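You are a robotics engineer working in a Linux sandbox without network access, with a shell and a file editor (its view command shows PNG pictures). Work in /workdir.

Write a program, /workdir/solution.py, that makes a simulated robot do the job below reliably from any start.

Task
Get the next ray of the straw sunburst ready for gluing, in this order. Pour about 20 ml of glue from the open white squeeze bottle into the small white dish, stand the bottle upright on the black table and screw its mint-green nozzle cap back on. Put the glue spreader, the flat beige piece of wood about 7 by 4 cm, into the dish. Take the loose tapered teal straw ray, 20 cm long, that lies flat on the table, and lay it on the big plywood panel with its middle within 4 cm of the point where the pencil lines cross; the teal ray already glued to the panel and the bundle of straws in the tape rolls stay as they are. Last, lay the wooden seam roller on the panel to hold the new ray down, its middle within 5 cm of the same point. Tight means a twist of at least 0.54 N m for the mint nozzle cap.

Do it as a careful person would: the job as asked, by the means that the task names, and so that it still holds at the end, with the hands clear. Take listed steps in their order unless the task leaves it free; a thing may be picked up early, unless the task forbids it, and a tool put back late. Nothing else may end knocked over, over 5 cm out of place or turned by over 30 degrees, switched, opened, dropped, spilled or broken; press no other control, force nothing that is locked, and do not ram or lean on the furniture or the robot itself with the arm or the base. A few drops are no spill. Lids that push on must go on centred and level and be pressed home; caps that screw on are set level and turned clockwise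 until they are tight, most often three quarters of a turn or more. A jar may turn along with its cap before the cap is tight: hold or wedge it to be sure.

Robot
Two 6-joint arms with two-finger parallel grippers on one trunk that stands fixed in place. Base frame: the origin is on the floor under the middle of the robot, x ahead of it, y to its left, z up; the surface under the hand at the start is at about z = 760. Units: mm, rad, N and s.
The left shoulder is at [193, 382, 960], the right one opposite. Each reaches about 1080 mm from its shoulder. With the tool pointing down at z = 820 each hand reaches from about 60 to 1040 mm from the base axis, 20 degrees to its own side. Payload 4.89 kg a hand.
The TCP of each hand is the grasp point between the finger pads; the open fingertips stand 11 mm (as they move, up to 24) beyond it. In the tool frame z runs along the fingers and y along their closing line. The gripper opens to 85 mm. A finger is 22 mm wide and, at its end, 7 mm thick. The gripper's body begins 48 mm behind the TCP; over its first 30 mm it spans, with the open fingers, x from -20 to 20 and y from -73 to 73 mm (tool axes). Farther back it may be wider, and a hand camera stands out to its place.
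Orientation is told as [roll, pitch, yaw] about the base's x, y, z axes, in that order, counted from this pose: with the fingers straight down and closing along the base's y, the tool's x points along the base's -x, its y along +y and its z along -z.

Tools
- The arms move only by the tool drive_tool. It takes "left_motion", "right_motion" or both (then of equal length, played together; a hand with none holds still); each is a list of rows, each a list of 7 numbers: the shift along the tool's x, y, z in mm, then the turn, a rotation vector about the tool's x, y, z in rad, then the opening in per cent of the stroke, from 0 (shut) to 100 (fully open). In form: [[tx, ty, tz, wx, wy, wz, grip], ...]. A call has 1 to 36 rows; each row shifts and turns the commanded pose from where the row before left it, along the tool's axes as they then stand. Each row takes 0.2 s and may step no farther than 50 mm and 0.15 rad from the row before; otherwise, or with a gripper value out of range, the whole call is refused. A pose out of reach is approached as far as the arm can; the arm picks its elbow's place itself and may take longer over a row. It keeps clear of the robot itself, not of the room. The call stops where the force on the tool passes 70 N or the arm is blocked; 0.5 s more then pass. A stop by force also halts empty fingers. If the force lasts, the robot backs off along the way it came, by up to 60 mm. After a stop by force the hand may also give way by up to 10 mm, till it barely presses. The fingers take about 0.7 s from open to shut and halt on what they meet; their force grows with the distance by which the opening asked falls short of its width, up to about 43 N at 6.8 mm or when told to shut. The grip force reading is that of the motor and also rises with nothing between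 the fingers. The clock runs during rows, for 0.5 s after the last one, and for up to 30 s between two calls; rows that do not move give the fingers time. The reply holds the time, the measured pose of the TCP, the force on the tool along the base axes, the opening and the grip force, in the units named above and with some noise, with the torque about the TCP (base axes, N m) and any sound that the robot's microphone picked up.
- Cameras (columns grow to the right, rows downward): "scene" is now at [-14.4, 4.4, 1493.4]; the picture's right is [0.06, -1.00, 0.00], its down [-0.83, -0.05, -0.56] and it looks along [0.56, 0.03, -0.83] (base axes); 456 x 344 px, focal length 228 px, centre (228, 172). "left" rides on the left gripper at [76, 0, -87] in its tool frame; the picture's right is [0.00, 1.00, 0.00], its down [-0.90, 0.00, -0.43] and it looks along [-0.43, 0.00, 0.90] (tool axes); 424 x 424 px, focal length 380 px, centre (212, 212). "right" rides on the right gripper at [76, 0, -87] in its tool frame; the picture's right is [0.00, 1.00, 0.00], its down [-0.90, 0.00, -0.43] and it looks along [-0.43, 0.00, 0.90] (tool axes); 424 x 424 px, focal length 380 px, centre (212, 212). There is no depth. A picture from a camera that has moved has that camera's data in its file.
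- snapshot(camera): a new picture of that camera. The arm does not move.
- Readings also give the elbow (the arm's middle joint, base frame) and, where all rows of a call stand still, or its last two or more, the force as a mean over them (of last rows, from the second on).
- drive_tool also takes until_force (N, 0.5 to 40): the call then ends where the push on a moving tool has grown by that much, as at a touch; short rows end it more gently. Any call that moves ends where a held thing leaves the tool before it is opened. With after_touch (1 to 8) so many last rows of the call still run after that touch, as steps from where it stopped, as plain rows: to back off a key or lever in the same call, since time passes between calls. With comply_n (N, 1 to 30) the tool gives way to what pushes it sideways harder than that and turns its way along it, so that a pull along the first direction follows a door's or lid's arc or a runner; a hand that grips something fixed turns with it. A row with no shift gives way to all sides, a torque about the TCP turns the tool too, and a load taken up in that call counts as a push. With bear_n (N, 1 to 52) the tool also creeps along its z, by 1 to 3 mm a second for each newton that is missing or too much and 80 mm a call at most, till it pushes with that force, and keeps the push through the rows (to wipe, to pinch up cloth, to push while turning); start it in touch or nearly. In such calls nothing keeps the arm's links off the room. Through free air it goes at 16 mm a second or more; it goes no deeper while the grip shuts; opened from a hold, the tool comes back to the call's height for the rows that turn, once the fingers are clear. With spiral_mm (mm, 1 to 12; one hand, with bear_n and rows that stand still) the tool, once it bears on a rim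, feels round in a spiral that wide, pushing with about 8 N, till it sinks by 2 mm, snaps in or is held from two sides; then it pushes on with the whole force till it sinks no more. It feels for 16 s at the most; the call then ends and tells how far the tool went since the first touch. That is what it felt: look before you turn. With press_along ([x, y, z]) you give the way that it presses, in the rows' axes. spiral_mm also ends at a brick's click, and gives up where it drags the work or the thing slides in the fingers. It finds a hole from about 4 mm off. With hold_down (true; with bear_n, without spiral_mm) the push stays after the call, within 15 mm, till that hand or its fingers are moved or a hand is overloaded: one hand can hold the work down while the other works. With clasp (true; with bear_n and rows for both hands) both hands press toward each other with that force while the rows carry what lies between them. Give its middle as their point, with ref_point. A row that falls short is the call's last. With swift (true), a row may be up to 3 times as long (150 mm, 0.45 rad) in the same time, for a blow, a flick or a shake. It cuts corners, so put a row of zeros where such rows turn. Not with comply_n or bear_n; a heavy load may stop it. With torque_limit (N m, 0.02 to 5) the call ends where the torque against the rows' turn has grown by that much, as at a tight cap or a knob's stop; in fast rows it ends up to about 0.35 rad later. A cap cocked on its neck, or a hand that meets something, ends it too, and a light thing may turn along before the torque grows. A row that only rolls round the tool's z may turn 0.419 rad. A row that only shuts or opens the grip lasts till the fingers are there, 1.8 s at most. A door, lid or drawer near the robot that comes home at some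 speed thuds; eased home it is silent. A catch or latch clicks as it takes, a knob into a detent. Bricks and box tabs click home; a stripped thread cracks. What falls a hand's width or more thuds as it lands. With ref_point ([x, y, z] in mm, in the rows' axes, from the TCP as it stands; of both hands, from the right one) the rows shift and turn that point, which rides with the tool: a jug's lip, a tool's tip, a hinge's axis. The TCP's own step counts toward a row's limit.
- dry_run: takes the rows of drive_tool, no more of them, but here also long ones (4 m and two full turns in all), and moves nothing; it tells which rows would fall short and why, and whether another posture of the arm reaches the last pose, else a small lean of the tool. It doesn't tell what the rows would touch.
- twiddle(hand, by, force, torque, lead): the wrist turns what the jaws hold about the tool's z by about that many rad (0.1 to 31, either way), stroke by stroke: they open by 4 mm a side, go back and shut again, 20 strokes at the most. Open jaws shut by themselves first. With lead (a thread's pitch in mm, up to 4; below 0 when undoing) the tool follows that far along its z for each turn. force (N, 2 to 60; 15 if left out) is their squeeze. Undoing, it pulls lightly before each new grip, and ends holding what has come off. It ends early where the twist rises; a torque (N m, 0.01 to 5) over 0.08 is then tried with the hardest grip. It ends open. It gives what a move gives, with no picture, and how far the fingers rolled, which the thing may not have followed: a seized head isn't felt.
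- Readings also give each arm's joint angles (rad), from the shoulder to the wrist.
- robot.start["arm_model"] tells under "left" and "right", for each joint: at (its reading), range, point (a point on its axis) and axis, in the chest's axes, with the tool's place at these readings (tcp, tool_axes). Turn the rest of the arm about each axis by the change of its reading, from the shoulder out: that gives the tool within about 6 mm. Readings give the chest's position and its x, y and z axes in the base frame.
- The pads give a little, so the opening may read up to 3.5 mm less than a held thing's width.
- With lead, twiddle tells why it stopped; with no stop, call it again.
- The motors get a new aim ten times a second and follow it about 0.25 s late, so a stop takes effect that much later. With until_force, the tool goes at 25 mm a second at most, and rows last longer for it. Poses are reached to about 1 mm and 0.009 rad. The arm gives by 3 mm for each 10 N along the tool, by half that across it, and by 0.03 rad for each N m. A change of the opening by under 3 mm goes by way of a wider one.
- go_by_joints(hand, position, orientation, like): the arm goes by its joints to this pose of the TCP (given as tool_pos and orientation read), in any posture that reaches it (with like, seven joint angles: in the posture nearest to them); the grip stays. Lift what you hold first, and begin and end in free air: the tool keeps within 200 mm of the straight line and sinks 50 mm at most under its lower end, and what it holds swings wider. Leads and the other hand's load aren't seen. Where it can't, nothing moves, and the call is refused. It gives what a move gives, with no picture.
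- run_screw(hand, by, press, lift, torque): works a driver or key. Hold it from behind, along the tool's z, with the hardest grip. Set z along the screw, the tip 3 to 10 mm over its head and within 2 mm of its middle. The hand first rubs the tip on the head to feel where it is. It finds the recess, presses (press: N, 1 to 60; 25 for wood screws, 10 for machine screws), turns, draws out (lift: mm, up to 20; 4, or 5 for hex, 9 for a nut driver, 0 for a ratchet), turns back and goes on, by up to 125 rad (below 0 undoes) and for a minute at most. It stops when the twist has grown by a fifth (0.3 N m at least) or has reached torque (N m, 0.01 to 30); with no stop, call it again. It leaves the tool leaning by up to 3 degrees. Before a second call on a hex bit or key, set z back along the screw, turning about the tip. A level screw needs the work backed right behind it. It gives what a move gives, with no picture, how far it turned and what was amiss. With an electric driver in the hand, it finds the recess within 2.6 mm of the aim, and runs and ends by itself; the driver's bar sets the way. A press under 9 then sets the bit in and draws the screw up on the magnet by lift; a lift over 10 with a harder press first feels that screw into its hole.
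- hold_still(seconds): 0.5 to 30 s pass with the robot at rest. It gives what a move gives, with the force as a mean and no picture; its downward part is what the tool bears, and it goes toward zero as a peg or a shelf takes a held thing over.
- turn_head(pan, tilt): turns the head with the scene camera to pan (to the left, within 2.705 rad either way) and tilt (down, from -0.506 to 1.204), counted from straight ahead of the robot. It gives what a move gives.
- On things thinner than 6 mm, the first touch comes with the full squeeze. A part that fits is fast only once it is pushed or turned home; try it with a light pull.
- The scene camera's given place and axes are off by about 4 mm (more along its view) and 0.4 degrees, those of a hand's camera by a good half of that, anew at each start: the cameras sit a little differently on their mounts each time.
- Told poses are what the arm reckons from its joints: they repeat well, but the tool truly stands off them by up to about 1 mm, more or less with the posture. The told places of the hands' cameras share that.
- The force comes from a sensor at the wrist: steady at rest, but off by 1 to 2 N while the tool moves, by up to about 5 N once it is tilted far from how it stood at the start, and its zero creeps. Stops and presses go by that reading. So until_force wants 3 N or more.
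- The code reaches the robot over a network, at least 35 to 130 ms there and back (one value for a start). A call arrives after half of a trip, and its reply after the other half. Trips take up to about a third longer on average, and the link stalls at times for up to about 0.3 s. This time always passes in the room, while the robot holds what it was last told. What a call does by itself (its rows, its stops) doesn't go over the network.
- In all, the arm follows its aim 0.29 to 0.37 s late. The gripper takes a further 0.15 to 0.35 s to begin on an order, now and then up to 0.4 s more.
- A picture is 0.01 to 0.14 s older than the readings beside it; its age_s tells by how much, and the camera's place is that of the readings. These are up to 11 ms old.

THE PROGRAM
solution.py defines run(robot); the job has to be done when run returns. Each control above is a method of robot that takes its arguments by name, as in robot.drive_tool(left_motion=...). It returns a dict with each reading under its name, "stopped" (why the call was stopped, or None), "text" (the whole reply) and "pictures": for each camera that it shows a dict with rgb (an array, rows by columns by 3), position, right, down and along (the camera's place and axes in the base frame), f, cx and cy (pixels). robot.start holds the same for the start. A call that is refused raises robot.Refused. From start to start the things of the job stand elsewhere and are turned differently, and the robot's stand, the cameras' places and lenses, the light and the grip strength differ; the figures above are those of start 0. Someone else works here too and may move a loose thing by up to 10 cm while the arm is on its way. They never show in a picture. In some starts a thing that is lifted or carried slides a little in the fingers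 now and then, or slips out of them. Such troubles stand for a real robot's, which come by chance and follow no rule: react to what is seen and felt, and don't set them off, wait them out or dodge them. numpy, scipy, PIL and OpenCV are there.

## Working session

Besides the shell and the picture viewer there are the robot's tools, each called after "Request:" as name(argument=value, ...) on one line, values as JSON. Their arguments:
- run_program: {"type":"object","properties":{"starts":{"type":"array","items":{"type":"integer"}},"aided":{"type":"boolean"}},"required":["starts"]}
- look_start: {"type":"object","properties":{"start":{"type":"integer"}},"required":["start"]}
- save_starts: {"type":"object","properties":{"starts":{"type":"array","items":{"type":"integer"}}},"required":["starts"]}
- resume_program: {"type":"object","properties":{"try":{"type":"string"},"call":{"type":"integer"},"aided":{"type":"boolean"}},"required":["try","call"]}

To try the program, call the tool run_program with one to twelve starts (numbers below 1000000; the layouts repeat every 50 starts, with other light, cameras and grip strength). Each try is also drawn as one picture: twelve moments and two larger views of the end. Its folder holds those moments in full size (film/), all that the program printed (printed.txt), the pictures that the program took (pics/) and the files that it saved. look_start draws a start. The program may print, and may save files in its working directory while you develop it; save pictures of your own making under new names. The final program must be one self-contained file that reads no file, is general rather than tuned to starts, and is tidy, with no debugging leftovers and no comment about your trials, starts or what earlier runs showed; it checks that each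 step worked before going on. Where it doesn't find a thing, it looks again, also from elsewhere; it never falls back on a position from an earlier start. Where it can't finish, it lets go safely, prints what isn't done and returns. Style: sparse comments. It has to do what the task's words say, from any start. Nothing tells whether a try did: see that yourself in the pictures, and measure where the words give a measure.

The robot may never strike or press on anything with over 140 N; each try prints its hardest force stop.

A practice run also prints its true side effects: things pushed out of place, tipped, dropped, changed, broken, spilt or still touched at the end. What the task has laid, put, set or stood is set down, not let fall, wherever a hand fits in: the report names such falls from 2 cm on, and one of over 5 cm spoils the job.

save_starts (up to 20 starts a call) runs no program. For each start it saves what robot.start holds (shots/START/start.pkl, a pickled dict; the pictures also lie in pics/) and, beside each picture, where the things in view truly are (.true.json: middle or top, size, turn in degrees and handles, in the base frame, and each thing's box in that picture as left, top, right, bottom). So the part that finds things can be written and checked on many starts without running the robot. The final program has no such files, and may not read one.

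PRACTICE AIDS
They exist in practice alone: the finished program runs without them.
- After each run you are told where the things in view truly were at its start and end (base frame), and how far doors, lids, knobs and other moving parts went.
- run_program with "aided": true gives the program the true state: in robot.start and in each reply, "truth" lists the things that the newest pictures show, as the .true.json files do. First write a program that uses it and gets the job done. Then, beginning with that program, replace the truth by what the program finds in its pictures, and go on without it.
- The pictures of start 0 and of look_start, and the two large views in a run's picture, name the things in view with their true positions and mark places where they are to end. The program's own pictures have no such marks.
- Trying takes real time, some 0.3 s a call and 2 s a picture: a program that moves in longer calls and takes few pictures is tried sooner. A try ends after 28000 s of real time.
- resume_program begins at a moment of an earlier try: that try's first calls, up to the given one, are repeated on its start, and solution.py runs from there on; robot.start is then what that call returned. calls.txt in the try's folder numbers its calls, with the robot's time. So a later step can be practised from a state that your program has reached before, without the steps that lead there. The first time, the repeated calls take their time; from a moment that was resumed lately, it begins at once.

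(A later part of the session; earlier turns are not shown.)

View /workdir/runs/021_start1/film.png

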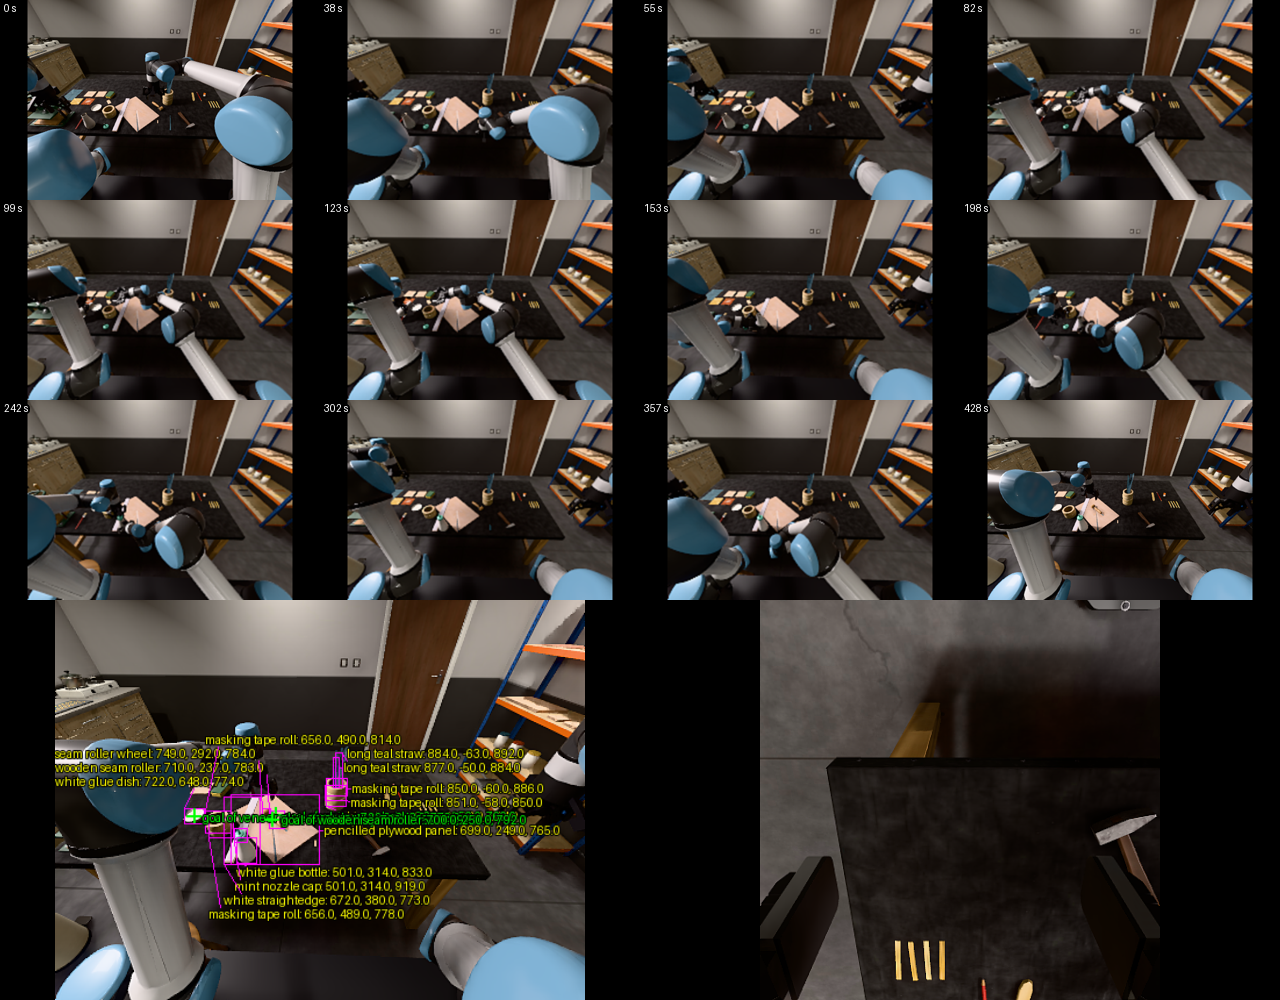

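```bash
cd /workdir; wc -l src/*.py; cat src/a_geom.py src/b_see.py
```

```text
  125 src/a_geom.py
  267 src/b_see.py
  114 src/c_hand.py
  172 src/d_bench.py
  272 src/e_glue.py
  221 src/f_flat.py
   29 src/g_run.py
 1200 total
"""Pour glue, cap the bottle, put the spreader in the dish, lay the straw ray and the roller."""
import contextlib
import functools
import itertools

import cv2
import numpy as np
from scipy import ndimage
from scipy.optimize import least_squares
from scipy.spatial.transform import Rotation

# Sizes in mm. Profiles are (height, radius).
TABLE = 760.0
PANEL_TOP = TABLE + 9
BOTTLE = np.array([(0, 28), (10, 31.5), (20, 34), (35, 35.5), (45, 35), (55, 33), (70, 29.5),
                   (90, 25.3), (110, 21.7), (128, 18.5), (132, 17.3), (146, 17.3)])
BOTTLE_HEIGHT, NECK_RADIUS = BOTTLE[-1]
DISH_HEIGHT, DISH_RADIUS, DISH_FOOT, DISH_FLARE = 26.5, 46.1, 30.75, 0.5
CAP_SKIRT, CAP_RADIUS = 17.0, 21.0
RAY_LENGTH = 200.0

UP = np.array([0.0, 0.0, 1.0])
FINGERS_DOWN = np.diag([-1.0, 1.0, -1.0])
CAMERA_AT = np.array([76.0, 0.0, -87.0])
STROKE = 85.0
JOINT_LOW = np.array([-2.967, -1.658, 0.035, -1.152, -2.967, -3.054])
JOINT_HIGH = np.array([2.967, 1.955, 2.862, 4.765, 2.967, 3.054])
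deg = np.radians
norm = np.linalg.norm


class Trouble(Exception):
    """A step did not work."""


def at(xy, z):
    return np.array([xy[0], xy[1], z], float)


def heading(angle):
    return np.array([np.cos(angle), np.sin(angle), 0.0])


def bearing(v):
    return np.arctan2(v[1], v[0])


def wrap(angle):
    return (angle + np.pi) % (2 * np.pi) - np.pi


def turn(axis, angle):
    c, s = np.cos(angle), np.sin(angle)
    return np.array({'x': [[1, 0, 0], [0, c, -s], [0, s, c]],
                     'y': [[c, 0, s], [0, 1, 0], [-s, 0, c]],
                     'z': [[c, -s, 0], [s, c, 0], [0, 0, 1]]}[axis])


def tool(yaw, lean=0.0, roll=0.0):
    """Fingers down, then leaning toward the heading yaw; the camera is on the rear side."""
    return turn('z', yaw) @ turn('x', roll) @ turn('y', -lean) @ FINGERS_DOWN


def fingertip(opening):
    """How far the fingertips stand beyond the TCP."""
    return 57.15 * np.sqrt(1 - (opening / 114.3 - 0.103) ** 2) - 32.85


def tip_depth(R, opening):
    """How far the lowest corner of the fingers lies under the TCP."""
    return 11 * abs(R[2, 0]) + (opening / 2 + 7) * abs(R[2, 1]) - fingertip(opening) * R[2, 2]


def shoulder(hand):
    return np.array([60.0, 420.0 if hand == 'left' else -420.0, 960.0])


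def posture(hand, p, R):
    """Joint angles and the wrist's and elbow's places for a tool pose, or None."""
    s = -1 if hand == 'left' else 1
    base, z = shoulder(hand), R[:, 2]
    wrist = p - 242 * z
    reach = norm((wrist - base)[:2])
    if reach < 140:
        return None
    pan = bearing(wrist - base) - np.arcsin(s * 134 / reach)
    ahead, across = heading(pan), heading(pan + np.pi / 2)
    link = np.cross(z, across)
    sine = norm(link)
    link /= sine
    knuckle = wrist - 100 * link - s * 134 * across
    u, v = (knuckle - base) @ ahead, (knuckle - base)[2]
    cosine = (u * u + v * v - 425 ** 2 - 392 ** 2) / (2 * 425 * 392)
    if abs(cosine) > 1:
        return None
    bend = np.arccos(cosine)
    lift = np.arctan2(u, v) - np.arctan2(392 * np.sin(bend), 425 + 392 * cosine)
    pitch = (lift + bend - np.arctan2(-link[2], link @ ahead) + 1.335) % (2 * np.pi) - 1.335
    q = np.array([s * pan, lift, bend, pitch, np.arctan2(sine, s * z @ across),
                  np.arctan2(s * np.cross(-link, R[:, 0]) @ z, -link @ R[:, 0])])
    elbow = base + 425 * (np.sin(lift) * ahead + np.cos(lift) * UP)
    return q, [wrist - 100 * link, knuckle, (2 * knuckle + elbow) / 3]


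def pose_at(hand, q):
    s = -1 if hand == 'left' else 1
    ahead, across = heading(s * q[0]), heading(s * q[0] + np.pi / 2)
    pitch = q[1] + q[2] - q[3]
    link = np.cos(pitch) * ahead - np.sin(pitch) * UP
    z = np.cos(q[4]) * s * across + np.sin(q[4]) * np.cross(across, link)
    x = -link * np.cos(q[5]) + s * np.sin(q[5]) * np.cross(z, -link)
    arm = sum(length * (np.sin(a) * ahead + np.cos(a) * UP) for length, a in ((425, q[1]), (392, q[1] + q[2])))
    return shoulder(hand) + arm + s * 134 * across + 100 * link + 242 * z, np.c_[x, np.cross(z, x), z]


def margin(hand, *poses):
    """Least room to a joint limit or a straight wrist over the poses; below 0 is out of reach."""
    room = np.inf
    for p, R in poses:
        found = posture(hand, p, R)
        if found is None:
            return -1.0
        q = found[0]
        room = min(room, (q - JOINT_LOW).min(), (JOINT_HIGH - q).min(), q[4] - 0.1)
    return room


class View:
    """A hand camera's picture, sorted into colours against the black table."""

    def __init__(self, picture, opening):
        self.origin = np.array(picture['position'], float)
        self.axes = np.array([picture[k] for k in ('right', 'down', 'along')], float)
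        self.f, self.middle = picture['f'], np.array([picture['cx'], picture['cy']])
        self.rgb = np.asarray(picture['rgb'], np.float32)
        self.grey = self.rgb.mean(2)
        self.seen = self.past_fingers(self.grey.shape, opening)
        r, g, b = np.moveaxis(cv2.GaussianBlur(self.rgb, (0, 0), 0.8), 2, 0)
        value, least = np.maximum(np.maximum(r, g), b), np.minimum(np.minimum(r, g), b)
        split = cv2.threshold(value[self.seen].astype(np.uint8), 0, 1, cv2.THRESH_OTSU)[0]
        table = np.percentile(value[self.seen & (value <= split)], 60)
        bright = value > min(1.5 * table + 75, 190)
        self.masks = {
            'thing': (value > 1.8 * table + 25) | (value - least > 0.4 * table + 14) | (g > 1.35 * r + 5),
            'white': bright & (r < 1.25 * b) & (g < 1.12 * r) & (b < 1.2 * r),
            'mint': (g > 1.05 * r + 6) & (b > 1.03 * r) & (g > 0.97 * b) & (g > table + 20),
            'teal': (b > 1.2 * r + 7) & (b > 0.97 * g) & (b > table + 10),
            'beige': bright & (r > 0.98 * b) & (r < 1.75 * b) & (r > 0.97 * g),
            'wood': (r > 1.3 * b + 12) & (r > 1.08 * g) & (r < 1.9 * g) & (r > table + 18),
        }
        tint = (b + 20) / (r + 20)
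        tint /= np.median(tint[self.seen & (value > split)])
        self.masks.update({'teal or beige': self.masks['teal'] | self.masks['beige'],
                           'bluer': tint > 1.16, 'yellower': tint < 0.87})

    def past_fingers(self, shape, opening):
        seen = np.ones(shape, np.uint8)
        half, tip = opening / 2, fingertip(opening)
        outline = [(half - 1, tip + 1), (half + 9, tip + 1), (half + 32, -48), (half - 2, -48)]
        axes = np.array([[0, 1, 0], [-0.903, 0, -0.43], [-0.43, 0, 0.903]])
        for side in (-1, 1):
            d = (np.array([(x, side * y, z) for x in (-12, 12) for y, z in outline]) - CAMERA_AT) @ axes.T
            corners = self.middle + self.f * d[:, :2] / d[:, 2:]
            cv2.fillConvexPoly(seen, cv2.convexHull(corners.astype(np.int32)), 0)
        return seen > 0

    def sample(self, image, points, outside=0.0):
        d = (points - self.origin) @ self.axes.T
        uv = (self.middle - 0.5 + self.f * d[..., :2] / np.maximum(d[..., 2:], 1)).astype(np.float32)
        return cv2.remap(image.astype(np.float32), uv[..., 0], uv[..., 1], cv2.INTER_LINEAR,
                         borderValue=outside)

    def surely(self, colour, points):
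        return self.sample(self.masks[colour] & self.seen, points)

    def maybe(self, colour, points):
        return self.sample(self.masks[colour] | ~self.seen, points, 1.0)

    def aim(self):
        """Where the picture's middle meets the table."""
        return (self.origin + self.axes[2] * (TABLE - self.origin[2]) / self.axes[2, 2])[:2]


class Mosaic:
    """Several views taken together, for a flat thing too big for one."""

    def __init__(self, views):
        self.views = views

    def surely(self, colour, points):
        return np.max([view.surely(colour, points) for view in self.views], axis=0)

    def maybe(self, colour, points):
        return np.min([view.maybe(colour, points) for view in self.views], axis=0)


def plane(centre, half, step):
    """A function that gives a square grid of points at any height."""
    offsets = np.arange(-int(half / step), int(half / step) + 1) * step
    x, y = np.meshgrid(centre[0] + offsets, centre[1] + offsets, indexing='ij')
    return lambda z: np.dstack([x, y, np.full_like(x, z)])


def box(u0, u1, half, taper=0.0):
    return lambda u, v: np.maximum(np.maximum(u0 - u, u - u1), abs(v) - half + taper * u)


def disc(radius):
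    return lambda u, v: np.hypot(u, v) - radius


class Shape:
    """Outlines as signed distances: the colour is wanted inside each and not in a band round it."""

    def __init__(self, colour, height, parts, size, period, enough, step=3.0, band=(3, 9), foil=None):
        self.colour, self.z, self.parts, self.size = colour, TABLE + height, parts, size
        self.period, self.enough, self.step, self.band = period, enough, step, band
        self.foil = foil or colour

    def kernels(self, step, angle):
        grid = plane((0, 0), self.size + self.band[1], step)(0)
        distances = [part(grid @ heading(angle), grid @ heading(angle + np.pi / 2)) for part in self.parts]
        nearest = np.min(distances, axis=0)
        for d in distances:
            inner = np.clip(0.5 - d / step, 0, 1)
            outer = np.clip(0.5 + np.minimum(nearest - self.band[0], self.band[1] - d) / step, 0, 1)
            yield [(k / k.sum()).astype(np.float32) for k in (inner, outer)]

    def scores(self, view, grid, step, angles):
        inside, outside = view.surely(self.colour, grid(self.z)), view.maybe(self.foil, grid(self.z))
        for angle in angles:
            yield np.min([cv2.filter2D(inside, -1, inner) - cv2.filter2D(outside, -1, outer)
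                          for inner, outer in self.kernels(step, angle)], axis=0)

    def best(self, view, centre, half, step, angles):
        edge = int((self.size + self.band[1]) / step)
        grid = plane(centre, half + edge * step, step)
        found = (-np.inf, None, None)
        for angle, score in zip(angles, self.scores(view, grid, step, angles)):
            score = ndimage.gaussian_filter(score, 0.7)[edge:-edge, edge:-edge]
            if score.max() > found[0]:
                i, j = np.add(np.unravel_index(score.argmax(), score.shape), edge)
                found = (score.max(), grid(0)[i, j, :2], angle)
        return found

    def match(self, view, near=None, within=330, facing=None):
        """(score, middle, heading) of the best match."""
        near = view.aim() if near is None else near
        pitch = 1.6 * self.step / self.size
        angles = np.arange(0, self.period, pitch) if self.period else [0.0]
        if facing is not None:
            angles = facing + np.arange(-0.35, 0.35, pitch)
        _, xy, angle = self.best(view, near, within, self.step, angles)
        angles = angle + pitch * np.linspace(-1, 1, 9) if self.period else [0.0]
        return self.best(view, xy, 3 * self.step, self.step / 3, angles)


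class Mouth(Shape):
    """The bottle's mouth: a thin white ring round a darker hole."""

    def scores(self, view, grid, step, angles):
        points, score = grid(self.z), 0
        white = view.grey * (view.seen & ~view.masks['mint'] & ~view.masks['wood'])
        for angle in np.linspace(0, 2 * np.pi, 20, endpoint=False):
            ring = view.sample(white, points + 16.1 * heading(angle))
            for radius, weight in ((12.5, 0.7), (20, 0.3)):
                beside = view.sample(view.grey, points + radius * heading(angle))
                score = score + weight * np.clip(4 * (ring - beside) / (ring + 40), -1, 1)
        yield score / 20


RAY_OUTLINE = [box(-100, 100, 2.6, 0.02)]
ROLLER_OUTLINE = [box(-72, 35, 12), box(49, 80, 19)]
SHAPES = {
    'bottle': Mouth('white', BOTTLE_HEIGHT, None, 1, 0, 0.58, 1.5),
    'dish': Shape('white', 24, [disc(DISH_RADIUS)], 47, 0, 0.72, 2.0),
    'cap': Shape('mint', 15, [disc(CAP_RADIUS)], 22, 0, 0.72, 2.0),
    'spreader': Shape('beige', 3, [box(-34, 34, 16)], 38, np.pi, 0.78),
    'roller': Shape('wood', 14, ROLLER_OUTLINE, 82, 2 * np.pi, 0.66, 4.0, (5, 11)),
    'ray': Shape('teal', 0, RAY_OUTLINE, 101, 2 * np.pi, 0.5, foil='teal or beige'),
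}
PANEL_OUTLINE = box(-201, 201, 125)
PANEL = Shape('beige', 9, [PANEL_OUTLINE], 237, np.pi, 0.5, 7.0, (5, 25))
LAID_RAY = Shape('bluer', 9, RAY_OUTLINE, 101, 2 * np.pi, 0.4)
LAID_ROLLER = Shape('yellower', 23, ROLLER_OUTLINE, 82, 2 * np.pi, 0.4, 4.0, (7, 13))


def distance_to(outline, middle, angle, points):
    offset = points[..., :2] - middle
    return outline(offset @ heading(angle)[:2], offset @ heading(angle + np.pi / 2)[:2])


def pencil_cross(view, middle, angle):
    """Where the two pencilled diagonals meet, near the panel's middle; None if they don't show."""
    along, aside = np.arange(-110, 110, 1.0), np.arange(-30, 30, 0.5)
    normals, offsets = [], []
    for diagonal in (angle + np.arctan2(125, 201), angle - np.arctan2(125, 201)):
        lines = []
        for a in diagonal + deg(np.arange(-4, 4.1, 0.5)):
            points = at(middle, PANEL_TOP) + along[:, None, None] * heading(a) \
                + aside[:, None] * heading(a + np.pi / 2)
            ridge = ndimage.gaussian_filter1d(view.sample(view.grey, points), 2, axis=1, order=2)
            ridge = np.clip(ridge, -0.4, 0.4) * (view.sample(view.seen, points) > 0.99)
            profile = ridge.mean(0)[8:-8]
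            lines.append((profile.max(), aside[8 + profile.argmax()], a))
        strength, offset, a = max(lines)
        if strength < 0.08:
            return None
        normals.append(heading(a + np.pi / 2)[:2])
        offsets.append(offset)
    return middle + np.linalg.solve(normals, offsets)


def spokes(middle, radii, heights, angles):
    """Points on a surface of revolution, one row for each angle."""
    return np.dstack([middle[0] + np.outer(np.cos(angles), radii), middle[1] + np.outer(np.sin(angles), radii),
                      np.broadcast_to(heights, (len(angles), len(radii)))])


def fit_rim(view, near, z, radius, angles, play):
    """The middle of a bright rim's outer edge, and the share of the angles at which it shows."""
    for play in (play, 2.5):
        radii = np.arange(radius - play, radius + play, 0.1)
        points = spokes(near, radii, z, angles)
        fall = -ndimage.gaussian_filter1d(view.sample(view.grey, points), 4, axis=1, order=1)
        edge = points[np.arange(len(angles)), fall.argmax(1), :2]
        fit = least_squares(lambda middle: norm(edge - middle, axis=1) - radius, near, loss='cauchy', f_scale=0.5)
        near = fit.x
    return near, np.mean((abs(fit.fun) < 0.8) & (fall.max(1) > 0.8))


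def glue_in_dish(view, near):
    """The dish's middle and its content in ml, from the glue's edge on the far wall; None where unseen."""
    far = bearing(near - view.origin[:2])
    middle, share = fit_rim(view, near, TABLE + DISH_HEIGHT, DISH_RADIUS, far + deg(np.arange(-95, 96, 3)), 8)
    if share < 0.45:
        return None, None
    heights = np.arange(7, 24, 0.1)
    radii = DISH_FOOT + DISH_FLARE * heights
    wall = view.sample(view.grey, spokes(middle, radii, TABLE + heights, far + deg(np.arange(-54, 54))))
    fall = -ndimage.gaussian_filter1d(wall.reshape(9, 12, -1).mean(1), 5, axis=1, order=1)
    clear = fall.max(1) > max(0.5, 0.4 * np.median(fall.max(1)))
    if clear.sum() < 3:
        return middle, None
    radius = np.median(radii[fall.argmax(1)][clear])
    return middle, np.pi * (radius ** 3 - DISH_FOOT ** 3) / (3000 * DISH_FLARE)


class Space:
    """Where tall things may stand: bulky columns that no picture has shown to be bare table."""
    STEP = 15.0

    def __init__(self):
        self.corner = np.array([350, -550, TABLE + 35])
        self.points = self.corner + self.STEP * np.moveaxis(np.indices((56, 112, 16)), 0, -1)
        self.free = np.zeros(self.points.shape[:3], bool)
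        self.sighted = np.zeros_like(self.free)
        self.clearance = None

    def carve(self, view):
        things = ndimage.binary_fill_holes(ndimage.binary_dilation(view.masks['thing'], iterations=3))
        points = self.points.reshape(len(self.points), -1, 3)
        self.free |= view.sample(view.seen & ~things, points).reshape(self.free.shape) > 0.5
        self.sighted |= view.sample(view.seen, points).reshape(self.free.shape) > 0.5

    def update(self, panel, known):
        solid = ~self.free & self.sighted[..., :1] & (distance_to(PANEL_OUTLINE, *panel, self.points) > 15)
        for xy in known:
            solid &= norm(self.points[..., :2] - xy, axis=-1) > 65
        solid = np.logical_and.accumulate(solid, axis=2)
        solid = ndimage.binary_opening(solid, (norm(plane((0, 0), 2, 1)(0), axis=2) < 2.3)[..., None])
        solid |= solid[..., 4:5]
        self.clearance = ndimage.distance_transform_edt(~solid) * self.STEP

    def crowding(self, hand, p, R, load, posts):
        """How deep the arm and its load (balls in the tool frame) come into tall things and posts."""
        found = posture(hand, p, R)
        if found is None:
            return np.inf
        balls = [(p + R @ offset, radius) for offset, radius in HAND_BALLS + list(load)]
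        points, radii = map(np.array, zip(*balls, *((point, 55) for point in found[1])))
        cells = (points - self.corner) / self.STEP
        room = ndimage.map_coordinates(self.clearance, cells.T, order=1, mode='nearest')
        room += self.STEP * np.maximum(cells[:, 2] - self.free.shape[2], 0)
        for xy, radius, height in posts:
            beside, above = norm(points[:, :2] - xy, axis=1) - radius, points[:, 2] - TABLE - height
            room = np.minimum(room, np.hypot(np.maximum(beside, 0), np.maximum(above, 0)))
        return np.maximum(radii + 15 - room, 0).sum()


HAND_BALLS = [((0, 0, 0), 25), ((0, 42, -55), 25), ((0, -42, -55), 25), (CAMERA_AT, 30),
              ((-45, 0, -100), 28), ((0, 0, -120), 42), ((0, 0, -180), 42), ((0, 0, -242), 50)]
```

```bash
cd /workdir; cat src/c_hand.py src/d_bench.py
```

```text
class Link:
    """The robot and its newest readings."""

    def __init__(self, robot):
        self.robot, self.readings = robot, robot.start

    def call(self, control, **arguments):
        try:
            reply = getattr(self.robot, control)(**arguments)
        except self.robot.Refused as refusal:
            raise Trouble(f'{control} was refused: {refusal}')
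        if 'left_tool_pos' in reply:
            self.readings = reply
        return reply

    def wait(self, seconds):
        return self.call('hold_still', seconds=seconds)


class Hand:
    def __init__(self, link, name):
        self.link, self.name = link, name
        self.asked = STROKE
        self.taken_at = None

    def read(self, what):
        return np.array(self.link.readings[f'{self.name}_{what}'], float)

    def pose(self):
        return self.read('tool_pos'), Rotation.from_euler('xyz', self.read('orientation')).as_matrix() @ FINGERS_DOWN

    def opening(self):
        return float(self.read('opening'))

    def drive(self, steps, **options):
        """Plays rows of six numbers; returns why the call was stopped, or None."""
        rows = [[*map(float, step), 100 * self.asked / STROKE] for step in steps]
        for first in range(0, len(rows), 36):
            reply = self.link.call('drive_tool', **{f'{self.name}_motion': rows[first:first + 36]}, **options)
            if reply['stopped']:
                if 'left the tool' in reply['stopped']:
                    self.taken_at = None
                return reply['stopped']
        return None

    def steps(self, way, step, angle):
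        p, R = self.pose()
        steps = []
        for goal, facing in way:
            spin = Rotation.from_matrix(R.T @ facing).as_rotvec()
            count = max(1, int(np.ceil(max(norm(goal - p) / step, norm(spin) / angle))))
            for _ in range(count):
                steps.append([*R.T @ (goal - p) / count, *spin / count])
                R = R @ Rotation.from_rotvec(spin / count).as_matrix()
            p = goal
        return steps

    def go(self, *way, step=40.0, angle=0.12):
        """Straight moves through the poses."""
        stopped = self.drive(self.steps(way, step, angle))
        if stopped or norm(self.pose()[0] - way[-1][0]) > 12:
            raise Trouble(f'the {self.name} hand did not get through: {stopped or "out of reach"}')

    def shift(self, by, step=30.0):
        p, R = self.pose()
        self.go((p + by, R), step=step)

    def feel(self, by, force=4.0, step=4.0):
        """Moves on until a touch; tells whether there was one."""
        p, R = self.pose()
        return bool(self.drive(self.steps([(p + by, R)], step, 0.1), until_force=force))

    def travel(self, p, R, *onward):
        """A move by the joints through free air, then straight on through further poses."""
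        if margin(self.name, (p, R)) < 0:
            raise Trouble(f'the {self.name} hand cannot reach {p.round()}')
        start, end = np.delete(self.read('joint angles'), 2), posture(self.name, p, R)[0]
        count = int(max(np.max(abs(end - start) * [18, 18, 14, 9, 9, 8]), 1))
        way = [pose_at(self.name, start + (end - start) * k / count) for k in range(1, count)]
        self.go(*way, (p, R), *onward, step=48, angle=0.145)

    def rise(self, z):
        """Goes up to the height z, drawing in toward the shoulder where the reach runs out."""
        p, R = self.pose()
        if p[2] < z - 5:
            inward = heading(bearing(shoulder(self.name) - p))
            self.go((next((goal for goal in (at(p, z) + d * inward for d in range(0, 300, 15))
                           if margin(self.name, (goal, R)) > 0.1), at(p, z)), R))

    def grip(self, width):
        self.asked = width
        self.drive([np.zeros(6)])
        return self.opening()

    def take(self, least, most):
        """Shuts the fingers; tells whether they hold a thing of such a width."""
        self.taken_at = self.pose() if least < self.grip(0) < most else None
        return self.holds()

    def holds(self):
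        return self.taken_at is not None and self.opening() > 0.3

    def release(self, width):
        self.taken_at = None
        self.grip(width)

    def twist(self, by, step, **options):
        count = max(1, int(np.ceil(abs(by) / step)))
        return self.drive([(0, 0, 0, 0, 0, by / count)] * count, **options)

    def look(self):
        return View(self.link.call('snapshot', camera=self.name)['pictures'][self.name], self.opening())


CRUISE = TABLE + 330
REST = {'left': np.array([380.0, 600.0, TABLE + 380]), 'right': np.array([350.0, -480.0, TABLE + 380])}
SURVEY = {'right': [(480, 30), (480, -260)], 'left': [(480, 230), (480, 900), (480, 620)]}
SEARCH = [(x, y) for x in (560, 850) for y in (-300, -50, 200, 450, 700, 900)]
POSTS = {'bottle': (35, 185), 'dish': (47, 27), 'cap': (21, 52)}


def cheapest(options, cost, what):
    costs = [cost(option) for option in options]
    if not np.isfinite(min(costs, default=np.inf)):
        raise Trouble(f'there is no way to {what}')
    return options[int(np.argmin(costs))]


class Bench:
    """The two hands and what is known of the table."""

    def __init__(self, robot):
        self.link = Link(robot)
        self.hands = {name: Hand(self.link, name) for name in ('left', 'right')}
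        self.left, self.right = self.hands.values()
        self.space = Space()
        self.places = {}
        self.panel = self.edge = None

    def rest(self, hand):
        if norm(hand.pose()[0] - REST[hand.name]) > 20:
            hand.rise(CRUISE)
            hand.travel(REST[hand.name], tool(0))

    def take_turn(self, name):
        """The named hand, with the other one out of its way."""
        self.rest(self.right if name == 'left' else self.left)
        return self.hands[name]

    def nearer_hand(self, xy):
        return self.take_turn('left' if xy[1] > 50 else 'right')

    def approach(self, hand, p, R):
        """Comes down from above to a pose in free air."""
        here, facing = hand.pose()
        if norm(here - p) > 160 or np.trace(facing.T @ R) < 2.9:
            hand.rise(CRUISE - 50)
            inward = heading(bearing(shoulder(hand.name) - p))
            ups = [at(p, max(p[2], CRUISE - 50)) + d * inward for d in range(0, 300, 15)]
            hand.travel(next((up for up in ups if margin(hand.name, (up, R)) > 0.08), p), R, (p, R))
        else:
            hand.go((p, R))

    def look_at(self, hand, xy, height=CRUISE - TABLE, swing=0.0):
        """A view from above, leaning outward where the place is far."""
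        out = bearing(xy - shoulder(hand.name)[:2])
        for lean in deg([0, 10, 20, 30, 40, 50]):
            R = tool(out, lean) @ turn('z', swing)
            p = at(xy, TABLE) - height / np.cos(lean) * R[:, 2] + 0.15 * height * R[:, 0]
            if margin(hand.name, (p, R)) > 0.2:
                break
        if not hand.holds():
            hand.asked = STROKE
        self.approach(hand, p, R)
        view = hand.look()
        self.space.carve(view)
        return view

    def spot(self, name, view, near=None, within=330):
        score, xy, angle = SHAPES[name].match(view, near, within)
        if score >= SHAPES[name].enough:
            self.places[name] = xy, angle
        return score >= SHAPES[name].enough

    def survey(self):
        views = []
        for name, stops in SURVEY.items():
            for xy in stops:
                self.hands[name].travel(at(xy, TABLE + 410), tool(0))
                views.append(self.hands[name].look())
                self.space.carve(views[-1])
        for name, shape in SHAPES.items():
            score, xy, angle = max((shape.match(view) for view in views), key=lambda found: found[0])
            if score >= shape.enough:
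                self.places[name] = xy, angle
        for xy in [None] + SEARCH:
            if xy is not None:
                views.append(self.look_at(self.nearer_hand(xy), np.array(xy), 380))
            score, middle, angle = PANEL.match(Mosaic(views), (750, 250), 400)
            if score >= PANEL.enough:
                self.panel = middle, angle
                return
        raise Trouble('the panel was not found')

    def find(self, name, hand=None):
        """Looks for a thing where it was last seen, then round that place, then all over the table."""
        spots = [(np.array(xy, float), 0.0) for xy in SEARCH]
        if name in self.places:
            last = self.places[name][0]
            spots.sort(key=lambda spot: norm(spot[0] - last))
            spots = [(last, 0.0), (last, 1.2), (last, -1.2)] + spots
        for xy, swing in spots:
            if self.spot(name, self.look_at(hand or self.nearer_hand(xy), xy, swing=swing), xy, 220):
                return self.places[name]
        raise Trouble(f'the {name} was not found')

    def feel_edge(self):
        """Touches the table's front edge with the shut fingers."""
        hand, (middle, angle) = self.take_turn('right'), self.panel
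        front = middle[0] - 201 * abs(np.cos(angle)) - 125 * abs(np.sin(angle))
        hand.asked = 0
        for x in front - np.arange(45, 250, 60):
            self.approach(hand, np.array([x, middle[1] - 270, TABLE + 60]), tool(0))
            if not hand.feel(-48 * UP) and hand.feel(np.array([100.0, 0, 0])):
                self.edge = hand.pose()[0][0] + 11
                hand.shift(np.array([-20.0, 0, 0]))
                return hand.shift(80 * UP)
            hand.shift(60 * UP)
        raise Trouble("the table's edge was not found")

    def bare_room(self, views, grid):
        """For each point of a grid on the table, how far the nearest thing or the front edge is."""
        taken = ndimage.binary_opening(Mosaic(views).maybe('thing', grid) > 0.5, np.ones((2, 2)))
        taken |= grid[..., 0] < self.edge
        return ndimage.distance_transform_edt(np.pad(~taken, 1))[1:-1, 1:-1] * norm(grid[1, 0] - grid[0, 0])

    def map_tall_things(self):
        self.space.update(self.panel, [self.places[name][0] for name in POSTS if name in self.places])

    def crowding(self, hand, poses, load=(), but=()):
        posts = [(self.places[name][0], *size) for name, size in POSTS.items()
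                 if name in self.places and name not in but]
        return sum(self.space.crowding(hand.name, p, R, load, posts) for p, R in poses)

    def strain(self, hand, poses, load=(), but=()):
        """The cost of poses: nearness to the arm's limits and to things."""
        room = margin(hand.name, *poses)
        return np.inf if room < 0.1 else 100 * max(0.4 - room, 0) + self.crowding(hand, poses, load, but)

    def carry(self, hand, p1, R1, load, but=()):
        """Takes the held thing to a pose, low and level, by the way with most room."""
        p0, R0 = hand.pose()
        swing = bearing((R1 @ R0.T)[:, 0])
        across = heading(bearing(p1 - p0) + np.pi / 2)

        def way(spin, aside, lift):
            return [(p0 + t * (p1 - p0) + aside * np.sin(np.pi * t) * across + lift * min(1, 6 * t, 6 - 6 * t) * UP,
                     turn('z', (t - 1) * spin) @ R1) for t in np.linspace(0, 1, 13)[1:]]

        def cost(option):
            poses = way(*option)
            if margin(hand.name, *poses) < 0.05:
                return np.inf
            if np.abs(np.diff([posture(hand.name, *pose)[0] for pose in [(p0, R0)] + poses], axis=0)).max() > 2:
                return np.inf
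            return 0.2 * abs(option[1]) + 0.6 * option[2] + self.crowding(hand, poses, load, but)

        options = list(itertools.product((swing, swing - np.copysign(2 * np.pi, swing)),
                                         (0, 60, -60, 120, -120, 180, -180), (0, 35, 70, 150, 260)))
        hand.go(*way(*cheapest(options, cost, 'carry it')), step=28, angle=0.13)

    def let_go(self):
        """Sets held things back down where they were taken, opens the hands and draws them clear."""
        for hand in self.hands.values():
            with contextlib.suppress(Trouble):
                if hand.holds() and norm(hand.pose()[0] - hand.taken_at[0]) > 5:
                    with contextlib.suppress(Trouble):
                        self.carry(hand, hand.taken_at[0] + 40 * UP, hand.taken_at[1], [((0, 0, 20), 35)])
                    hand.feel(min(hand.taken_at[0][2] - hand.pose()[0][2] - 5, -5) * UP)
                hand.release(min(hand.opening() + 16, STROKE))
                p, R = hand.pose()
                if p[2] < TABLE + 220:
                    hand.shift(-70 * R[:, 2], step=15)
                self.rest(hand)
```

```bash
cd /workdir; cat src/e_glue.py
```

```text
WANTED_ML = 20.0
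GAUGE_BIAS_ML = 3.0  # the wall's shadow hides the edge of a low pool
TIGHT = 0.78
BELLY = 42.0
BOTTLE_GRIP = tool(0, deg(62)) @ turn('z', np.pi)
BOTTLE_LOAD = [(BOTTLE_GRIP.T @ (2, 0, z - BELLY), r) for z, r in ((20, 30), (70, 30), (130, 18))]
CAP_GRIP = 26.0
CAP_HOME = 131.5


def bottle_pose(foot, axes):
    """The left hand's pose for a bottle with that foot and those axes."""
    return foot + axes @ (-2, 0, BELLY), axes @ BOTTLE_GRIP


def side_way(xy, way):
    """The left hand's poses from above the bottle's mouth down to its belly."""
    p, R = bottle_pose(at(xy, TABLE), turn('z', way))
    back = p - 40 * heading(way)
    return [(back + 135 * UP, R), (back + 22 * UP, R), (p, R)]


def pour_pose(dish, way, tilt):
    """The bottle tilted toward the heading way, with its lip over the dish."""
    axes = turn('z', way) @ turn('y', tilt)
    height, radius = BOTTLE.T
    sag = np.max((BOTTLE_HEIGHT - height) * np.cos(tilt) + (radius - NECK_RADIUS) * np.sin(tilt))
    lip = at(dish, TABLE + DISH_HEIGHT + 15 + sag) - 8 * heading(way)
    return bottle_pose(lip - axes @ (NECK_RADIUS, 0, BOTTLE_HEIGHT), axes)


def watch_pose(xy, way, distance, roll):
    """A hand's pose whose camera looks at the far wall of a dish."""
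    R = tool(way, deg(25))
    along = R @ (-0.43, 0, 0.903)
    R = Rotation.from_rotvec(roll * along).as_matrix() @ R
    return at(xy, TABLE + 30) - distance * along - R @ CAMERA_AT, R


def steadying_way(xy, way):
    """The right hand's poses from above and behind the bottle to its belly."""
    R = tool(way, deg(55))
    p = at(xy, TABLE + 40) - 6 * R[:, 2]
    return [(p - 110 * heading(way) + 120 * UP, R), (p - 70 * heading(way) + 15 * UP, R), (p, R)]


class Glue:
    """Pouring from the bottle, standing it and capping it."""

    def __init__(self, bench):
        self.bench, self.link, self.left, self.right = bench, bench.link, bench.left, bench.right
        self.ml_goal = None

    def take_bottle(self):
        bench, hand = self.bench, self.left
        for _ in range(5):
            xy = bench.find('bottle')[0]
            bench.take_turn('left')
            bench.map_tall_things()
            way = cheapest(bearing(xy - shoulder('left')[:2]) - deg(np.arange(30, 110, 5)),
                           lambda way: bench.strain(hand, side_way(xy, way), but=['bottle']), 'reach the bottle')
            bench.approach(hand, *side_way(xy, way)[0])
            if bench.spot('bottle', hand.look(), xy, 40) and norm(bench.places['bottle'][0] - xy) < 12:
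                poses = side_way(bench.places['bottle'][0], way)
                hand.go(*poses, step=18)
                if hand.take(64, 75):
                    return hand.shift(30 * UP, step=10)
                hand.release(STROKE)
                hand.go(*poses[::-1], step=18)
        raise Trouble('the bottle could not be gripped')

    def watch(self):
        """Sets the right camera on the dish; returns the dish's middle and content."""
        bench = self.bench
        options = list(itertools.product(deg([75, 60, 90]), (320, 370, 430, 500), deg(np.arange(-180, 180, 30))))
        for _ in range(5):
            xy = bench.places['dish'][0]
            option = cheapest(options, lambda option: 0.15 * option[1] + 30 * abs(option[0] - deg(75))
                              + bench.strain(self.right, [watch_pose(xy, *option)]), 'see the dish')
            self.right.asked = STROKE
            bench.approach(self.right, *watch_pose(xy, *option))
            view = self.right.look()
            middle, ml = glue_in_dish(view, xy)
            if ml is not None:
                bench.places['dish'] = middle, 0.0
                return middle, ml
            if not bench.spot('dish', view, xy, 150) or norm(bench.places['dish'][0] - xy) < 10:
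                options = [other for other in options if other[0] != option[0]] or options
        raise Trouble('the level in the dish could not be seen')

    def pour(self):
        bench, hand = self.bench, self.left
        if self.ml_goal is None:
            bench.find('dish')
        self.take_bottle()
        for _ in range(6):
            dish, ml = self.watch()
            self.ml_goal = self.ml_goal or ml + WANTED_ML + GAUGE_BIAS_ML
            if ml > self.ml_goal - 2:
                return self.stand_bottle()
            way = cheapest(deg(np.arange(-70, 30, 5)), lambda way: 20 * abs(way + deg(25)) + bench.strain(
                hand, [pour_pose(dish, way, tilt) for tilt in deg(np.arange(0, 101, 10))],
                BOTTLE_LOAD, ['bottle', 'dish']), 'pour')
            bench.carry(hand, *pour_pose(dish, way, 0), BOTTLE_LOAD, ['bottle', 'dish'])
            tilting = [pour_pose(dish, way, tilt) for tilt in deg(np.arange(0, 71, 10))]
            hand.go(*tilting, step=25, angle=0.09)
            try:
                enough = self.dose(dish, way)
            finally:
                hand.go(*tilting[::-1], step=25, angle=0.09)
            if enough:
                return self.stand_bottle()
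        raise Trouble('the dish did not stay in its place')

    def dose(self, dish, way):
        """Tilts on in small steps till enough has run out; False if the dish is gone from its place."""
        hand, tilt = self.left, deg(80)

        def missing():
            for _ in range(2):
                middle, ml = glue_in_dish(self.right.look(), dish)
                if ml is not None and norm(middle - dish) < 6:
                    return self.ml_goal - ml
            return None

        for _ in range(6):
            lack = [missing()]
            print('settled', lack)
            if lack[0] is None or lack[0] < 2:
                return lack[0] is not None
            while lack[-1] is not None and lack[-1] > 1 and tilt < deg(120):
                if len(lack) < 4 or lack[-4] - lack[-1] < (2.5 if lack[-1] > 7 else 1.2):
                    tilt += deg(0.4)
                hand.go(pour_pose(dish, way, tilt), step=15, angle=0.06)
                lack.append(missing())
                print('  tilt %.1f t %.1f' % (np.degrees(tilt), self.link.readings['time']), lack[-1] and round(lack[-1], 1))
            hand.go(pour_pose(dish, way, tilt - deg(14)), step=25, angle=0.13)
            self.link.wait(7)
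            tilt -= deg(0.8)
        raise Trouble('too little glue came out')

    def stand_bottle(self):
        """Stands it near the front edge, where the other hand can hold it."""
        bench, hand = self.bench, self.left
        ways = deg(np.arange(-120, 120, 10))

        def left_cost(xy, way):
            return bench.strain(hand, side_way(xy, way), but=['bottle']) if way < 0 else np.inf

        for y in bench.panel[0][1] - np.array([0, 200, 400]):
            middle = np.array([bench.edge + 48, y])
            grid = plane(middle, 200, 4.0)(TABLE)
            room = bench.bare_room([bench.look_at(self.right, middle)], grid)
            best = (room > 40) & (grid[..., 0] < bench.edge + 54)
            best &= np.where(best, room, 0) == ndimage.maximum_filter(np.where(best, room, 0), 11)
            for xy in sorted(grid[best][:, :2], key=lambda xy: -xy[1]):
                if min(self.steadying_cost(xy, way) for way in ways) < 60 \
                        and min(left_cost(xy, way) for way in ways) < 60:
                    bench.rest(self.right)
                    poses = side_way(xy, cheapest(ways, lambda way: left_cost(xy, way), 'stand the bottle'))
                    bench.carry(hand, poses[-1][0] + 35 * UP, poses[-1][1], BOTTLE_LOAD, ['bottle'])
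                    bench.places['bottle'] = xy, 0.0
                    hand.feel(-50 * UP, step=3)
                    hand.release(STROKE)
                    return hand.go(*poses[-2::-1], step=18)
        raise Trouble('there is no room to stand the bottle')

    def steadying_cost(self, xy, way):
        poses = steadying_way(xy, way)
        camera = poses[-1][0] + poses[-1][1] @ CAMERA_AT
        return self.bench.strain(self.right, poses, but=['bottle']) + max(camera[0] + 25 - self.bench.edge, 0) \
            + 20 * abs(way - bearing(xy - shoulder('right')[:2]))

    def cap_yaw(self, xy, roll):
        """The yaw at which the left hand, pointing down over xy, has its last joint at roll."""
        return roll - posture('left', at(xy, TABLE + 160), tool(0))[0][5]

    def see_neck(self, xy):
        return self.bench.places['bottle'][0] if self.bench.spot('bottle', self.left.look(), xy, 40) else None

    def steady_bottle(self):
        """The right hand holds the standing bottle; returns its way there."""
        bench = self.bench
        for attempt in range(5):
            xy = (bench.find('bottle') if attempt else bench.places['bottle'])[0]
            bench.map_tall_things()
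            way = cheapest(deg(np.arange(-60, 120, 5)), lambda way: self.steadying_cost(xy, way), 'hold the bottle')
            poses = steadying_way(xy, way)
            bench.take_turn('right').asked = STROKE
            bench.approach(self.right, *poses[0])
            self.right.go(poses[1], step=25)
            bench.approach(self.left, at(xy, TABLE + BOTTLE_HEIGHT + 45), tool(self.cap_yaw(xy, np.pi / 2)))
            now = self.see_neck(xy)
            if now is not None and norm(now - xy) < 12:
                self.right.go(*steadying_way(now, way)[1:], step=15)
                if self.right.take(64, 75):
                    # Views from opposite sides cancel the camera's own error.
                    first = self.see_neck(now)
                    self.left.twist(np.pi, 0.3)
                    second = self.see_neck(now)
                    if first is not None and second is not None:
                        print('neck', first, second)
                        bench.places['bottle'] = (first + second) / 2, 0.0
                        return poses
                self.right.release(STROKE)
            self.right.go(*poses[1::-1], step=25)
        raise Trouble('the bottle could not be held')

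    def take_cap(self):
        bench, hand = self.bench, self.left
        for attempt in range(5):
            xy = (bench.find('cap', hand) if attempt or 'cap' not in bench.places else bench.places['cap'])[0]
            yaw = cheapest(self.cap_yaw(xy, deg(np.arange(150, -60, -15))), lambda yaw: bench.strain(
                hand, [(at(xy, TABLE + CAP_GRIP), tool(yaw - back)) for back in (0, np.pi / 4, np.pi / 2)],
                but=['cap']), 'reach the cap')
            R = tool(yaw - np.pi / 2)
            bench.approach(hand, at(xy, TABLE + 95), R)
            if bench.spot('cap', hand.look(), xy, 40) and norm(bench.places['cap'][0] - xy) < 12:
                p = at((bench.places['cap'][0] + xy) / 2, TABLE + CAP_GRIP)
                hand.asked = 66
                hand.go((p + 20 * UP, R))
                if not hand.feel(-20 * UP):
                    # A first pinch at right angles centres the cap both ways.
                    hand.grip(39)
                    hand.grip(62)
                    hand.go((p, tool(yaw)))
                    if hand.take(38, 46):
                        return
                hand.release(66)
                hand.shift(70 * UP)
        raise Trouble('the cap could not be gripped')

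    def screw_on(self):
        bench, hand = self.bench, self.left
        neck = bench.places['bottle'][0]
        p, R = hand.pose()
        grip = p[2] - TABLE
        above = TABLE + BOTTLE_HEIGHT + grip + 15
        hand.go((at(p, above), R), step=25)
        bench.carry(hand, at(neck, above), tool(self.cap_yaw(neck, 2.7)), (), ['bottle', 'cap'])
        slack = self.link.wait(0.5)['left_torque'][2]
        hand.feel(-40 * UP, step=2)
        for _ in range(5):
            stopped = hand.twist(hand.read('joint angles')[6] + 2.7, 0.12, bear_n=5, torque_limit=0.3)
            print('screw', hand.pose()[0], hand.read('torque'), stopped)
            hand.taken_at = None
            if stopped:
                break
            hand.grip(52)
            hand.twist(-5.4, 0.4)
            hand.grip(0)
        if hand.pose()[0][2] - grip - TABLE > CAP_HOME + 2:
            raise Trouble('the cap did not go down its thread')
        for _ in range(15):
            torque = self.link.wait(0.5)['left_torque'][2] - slack
            print('  torque', torque)
            if torque >= TIGHT:
                return
            hand.twist(0.04, 0.02)
        raise Trouble('the cap did not get tight')

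    def cap_bottle(self):
        poses = self.steady_bottle()
        self.take_cap()
        self.screw_on()
        self.left.release(60)
        self.left.shift(80 * UP)
        del self.bench.places['cap']
        self.right.release(STROKE)
        self.right.go(*poses[1::-1], step=20)
```

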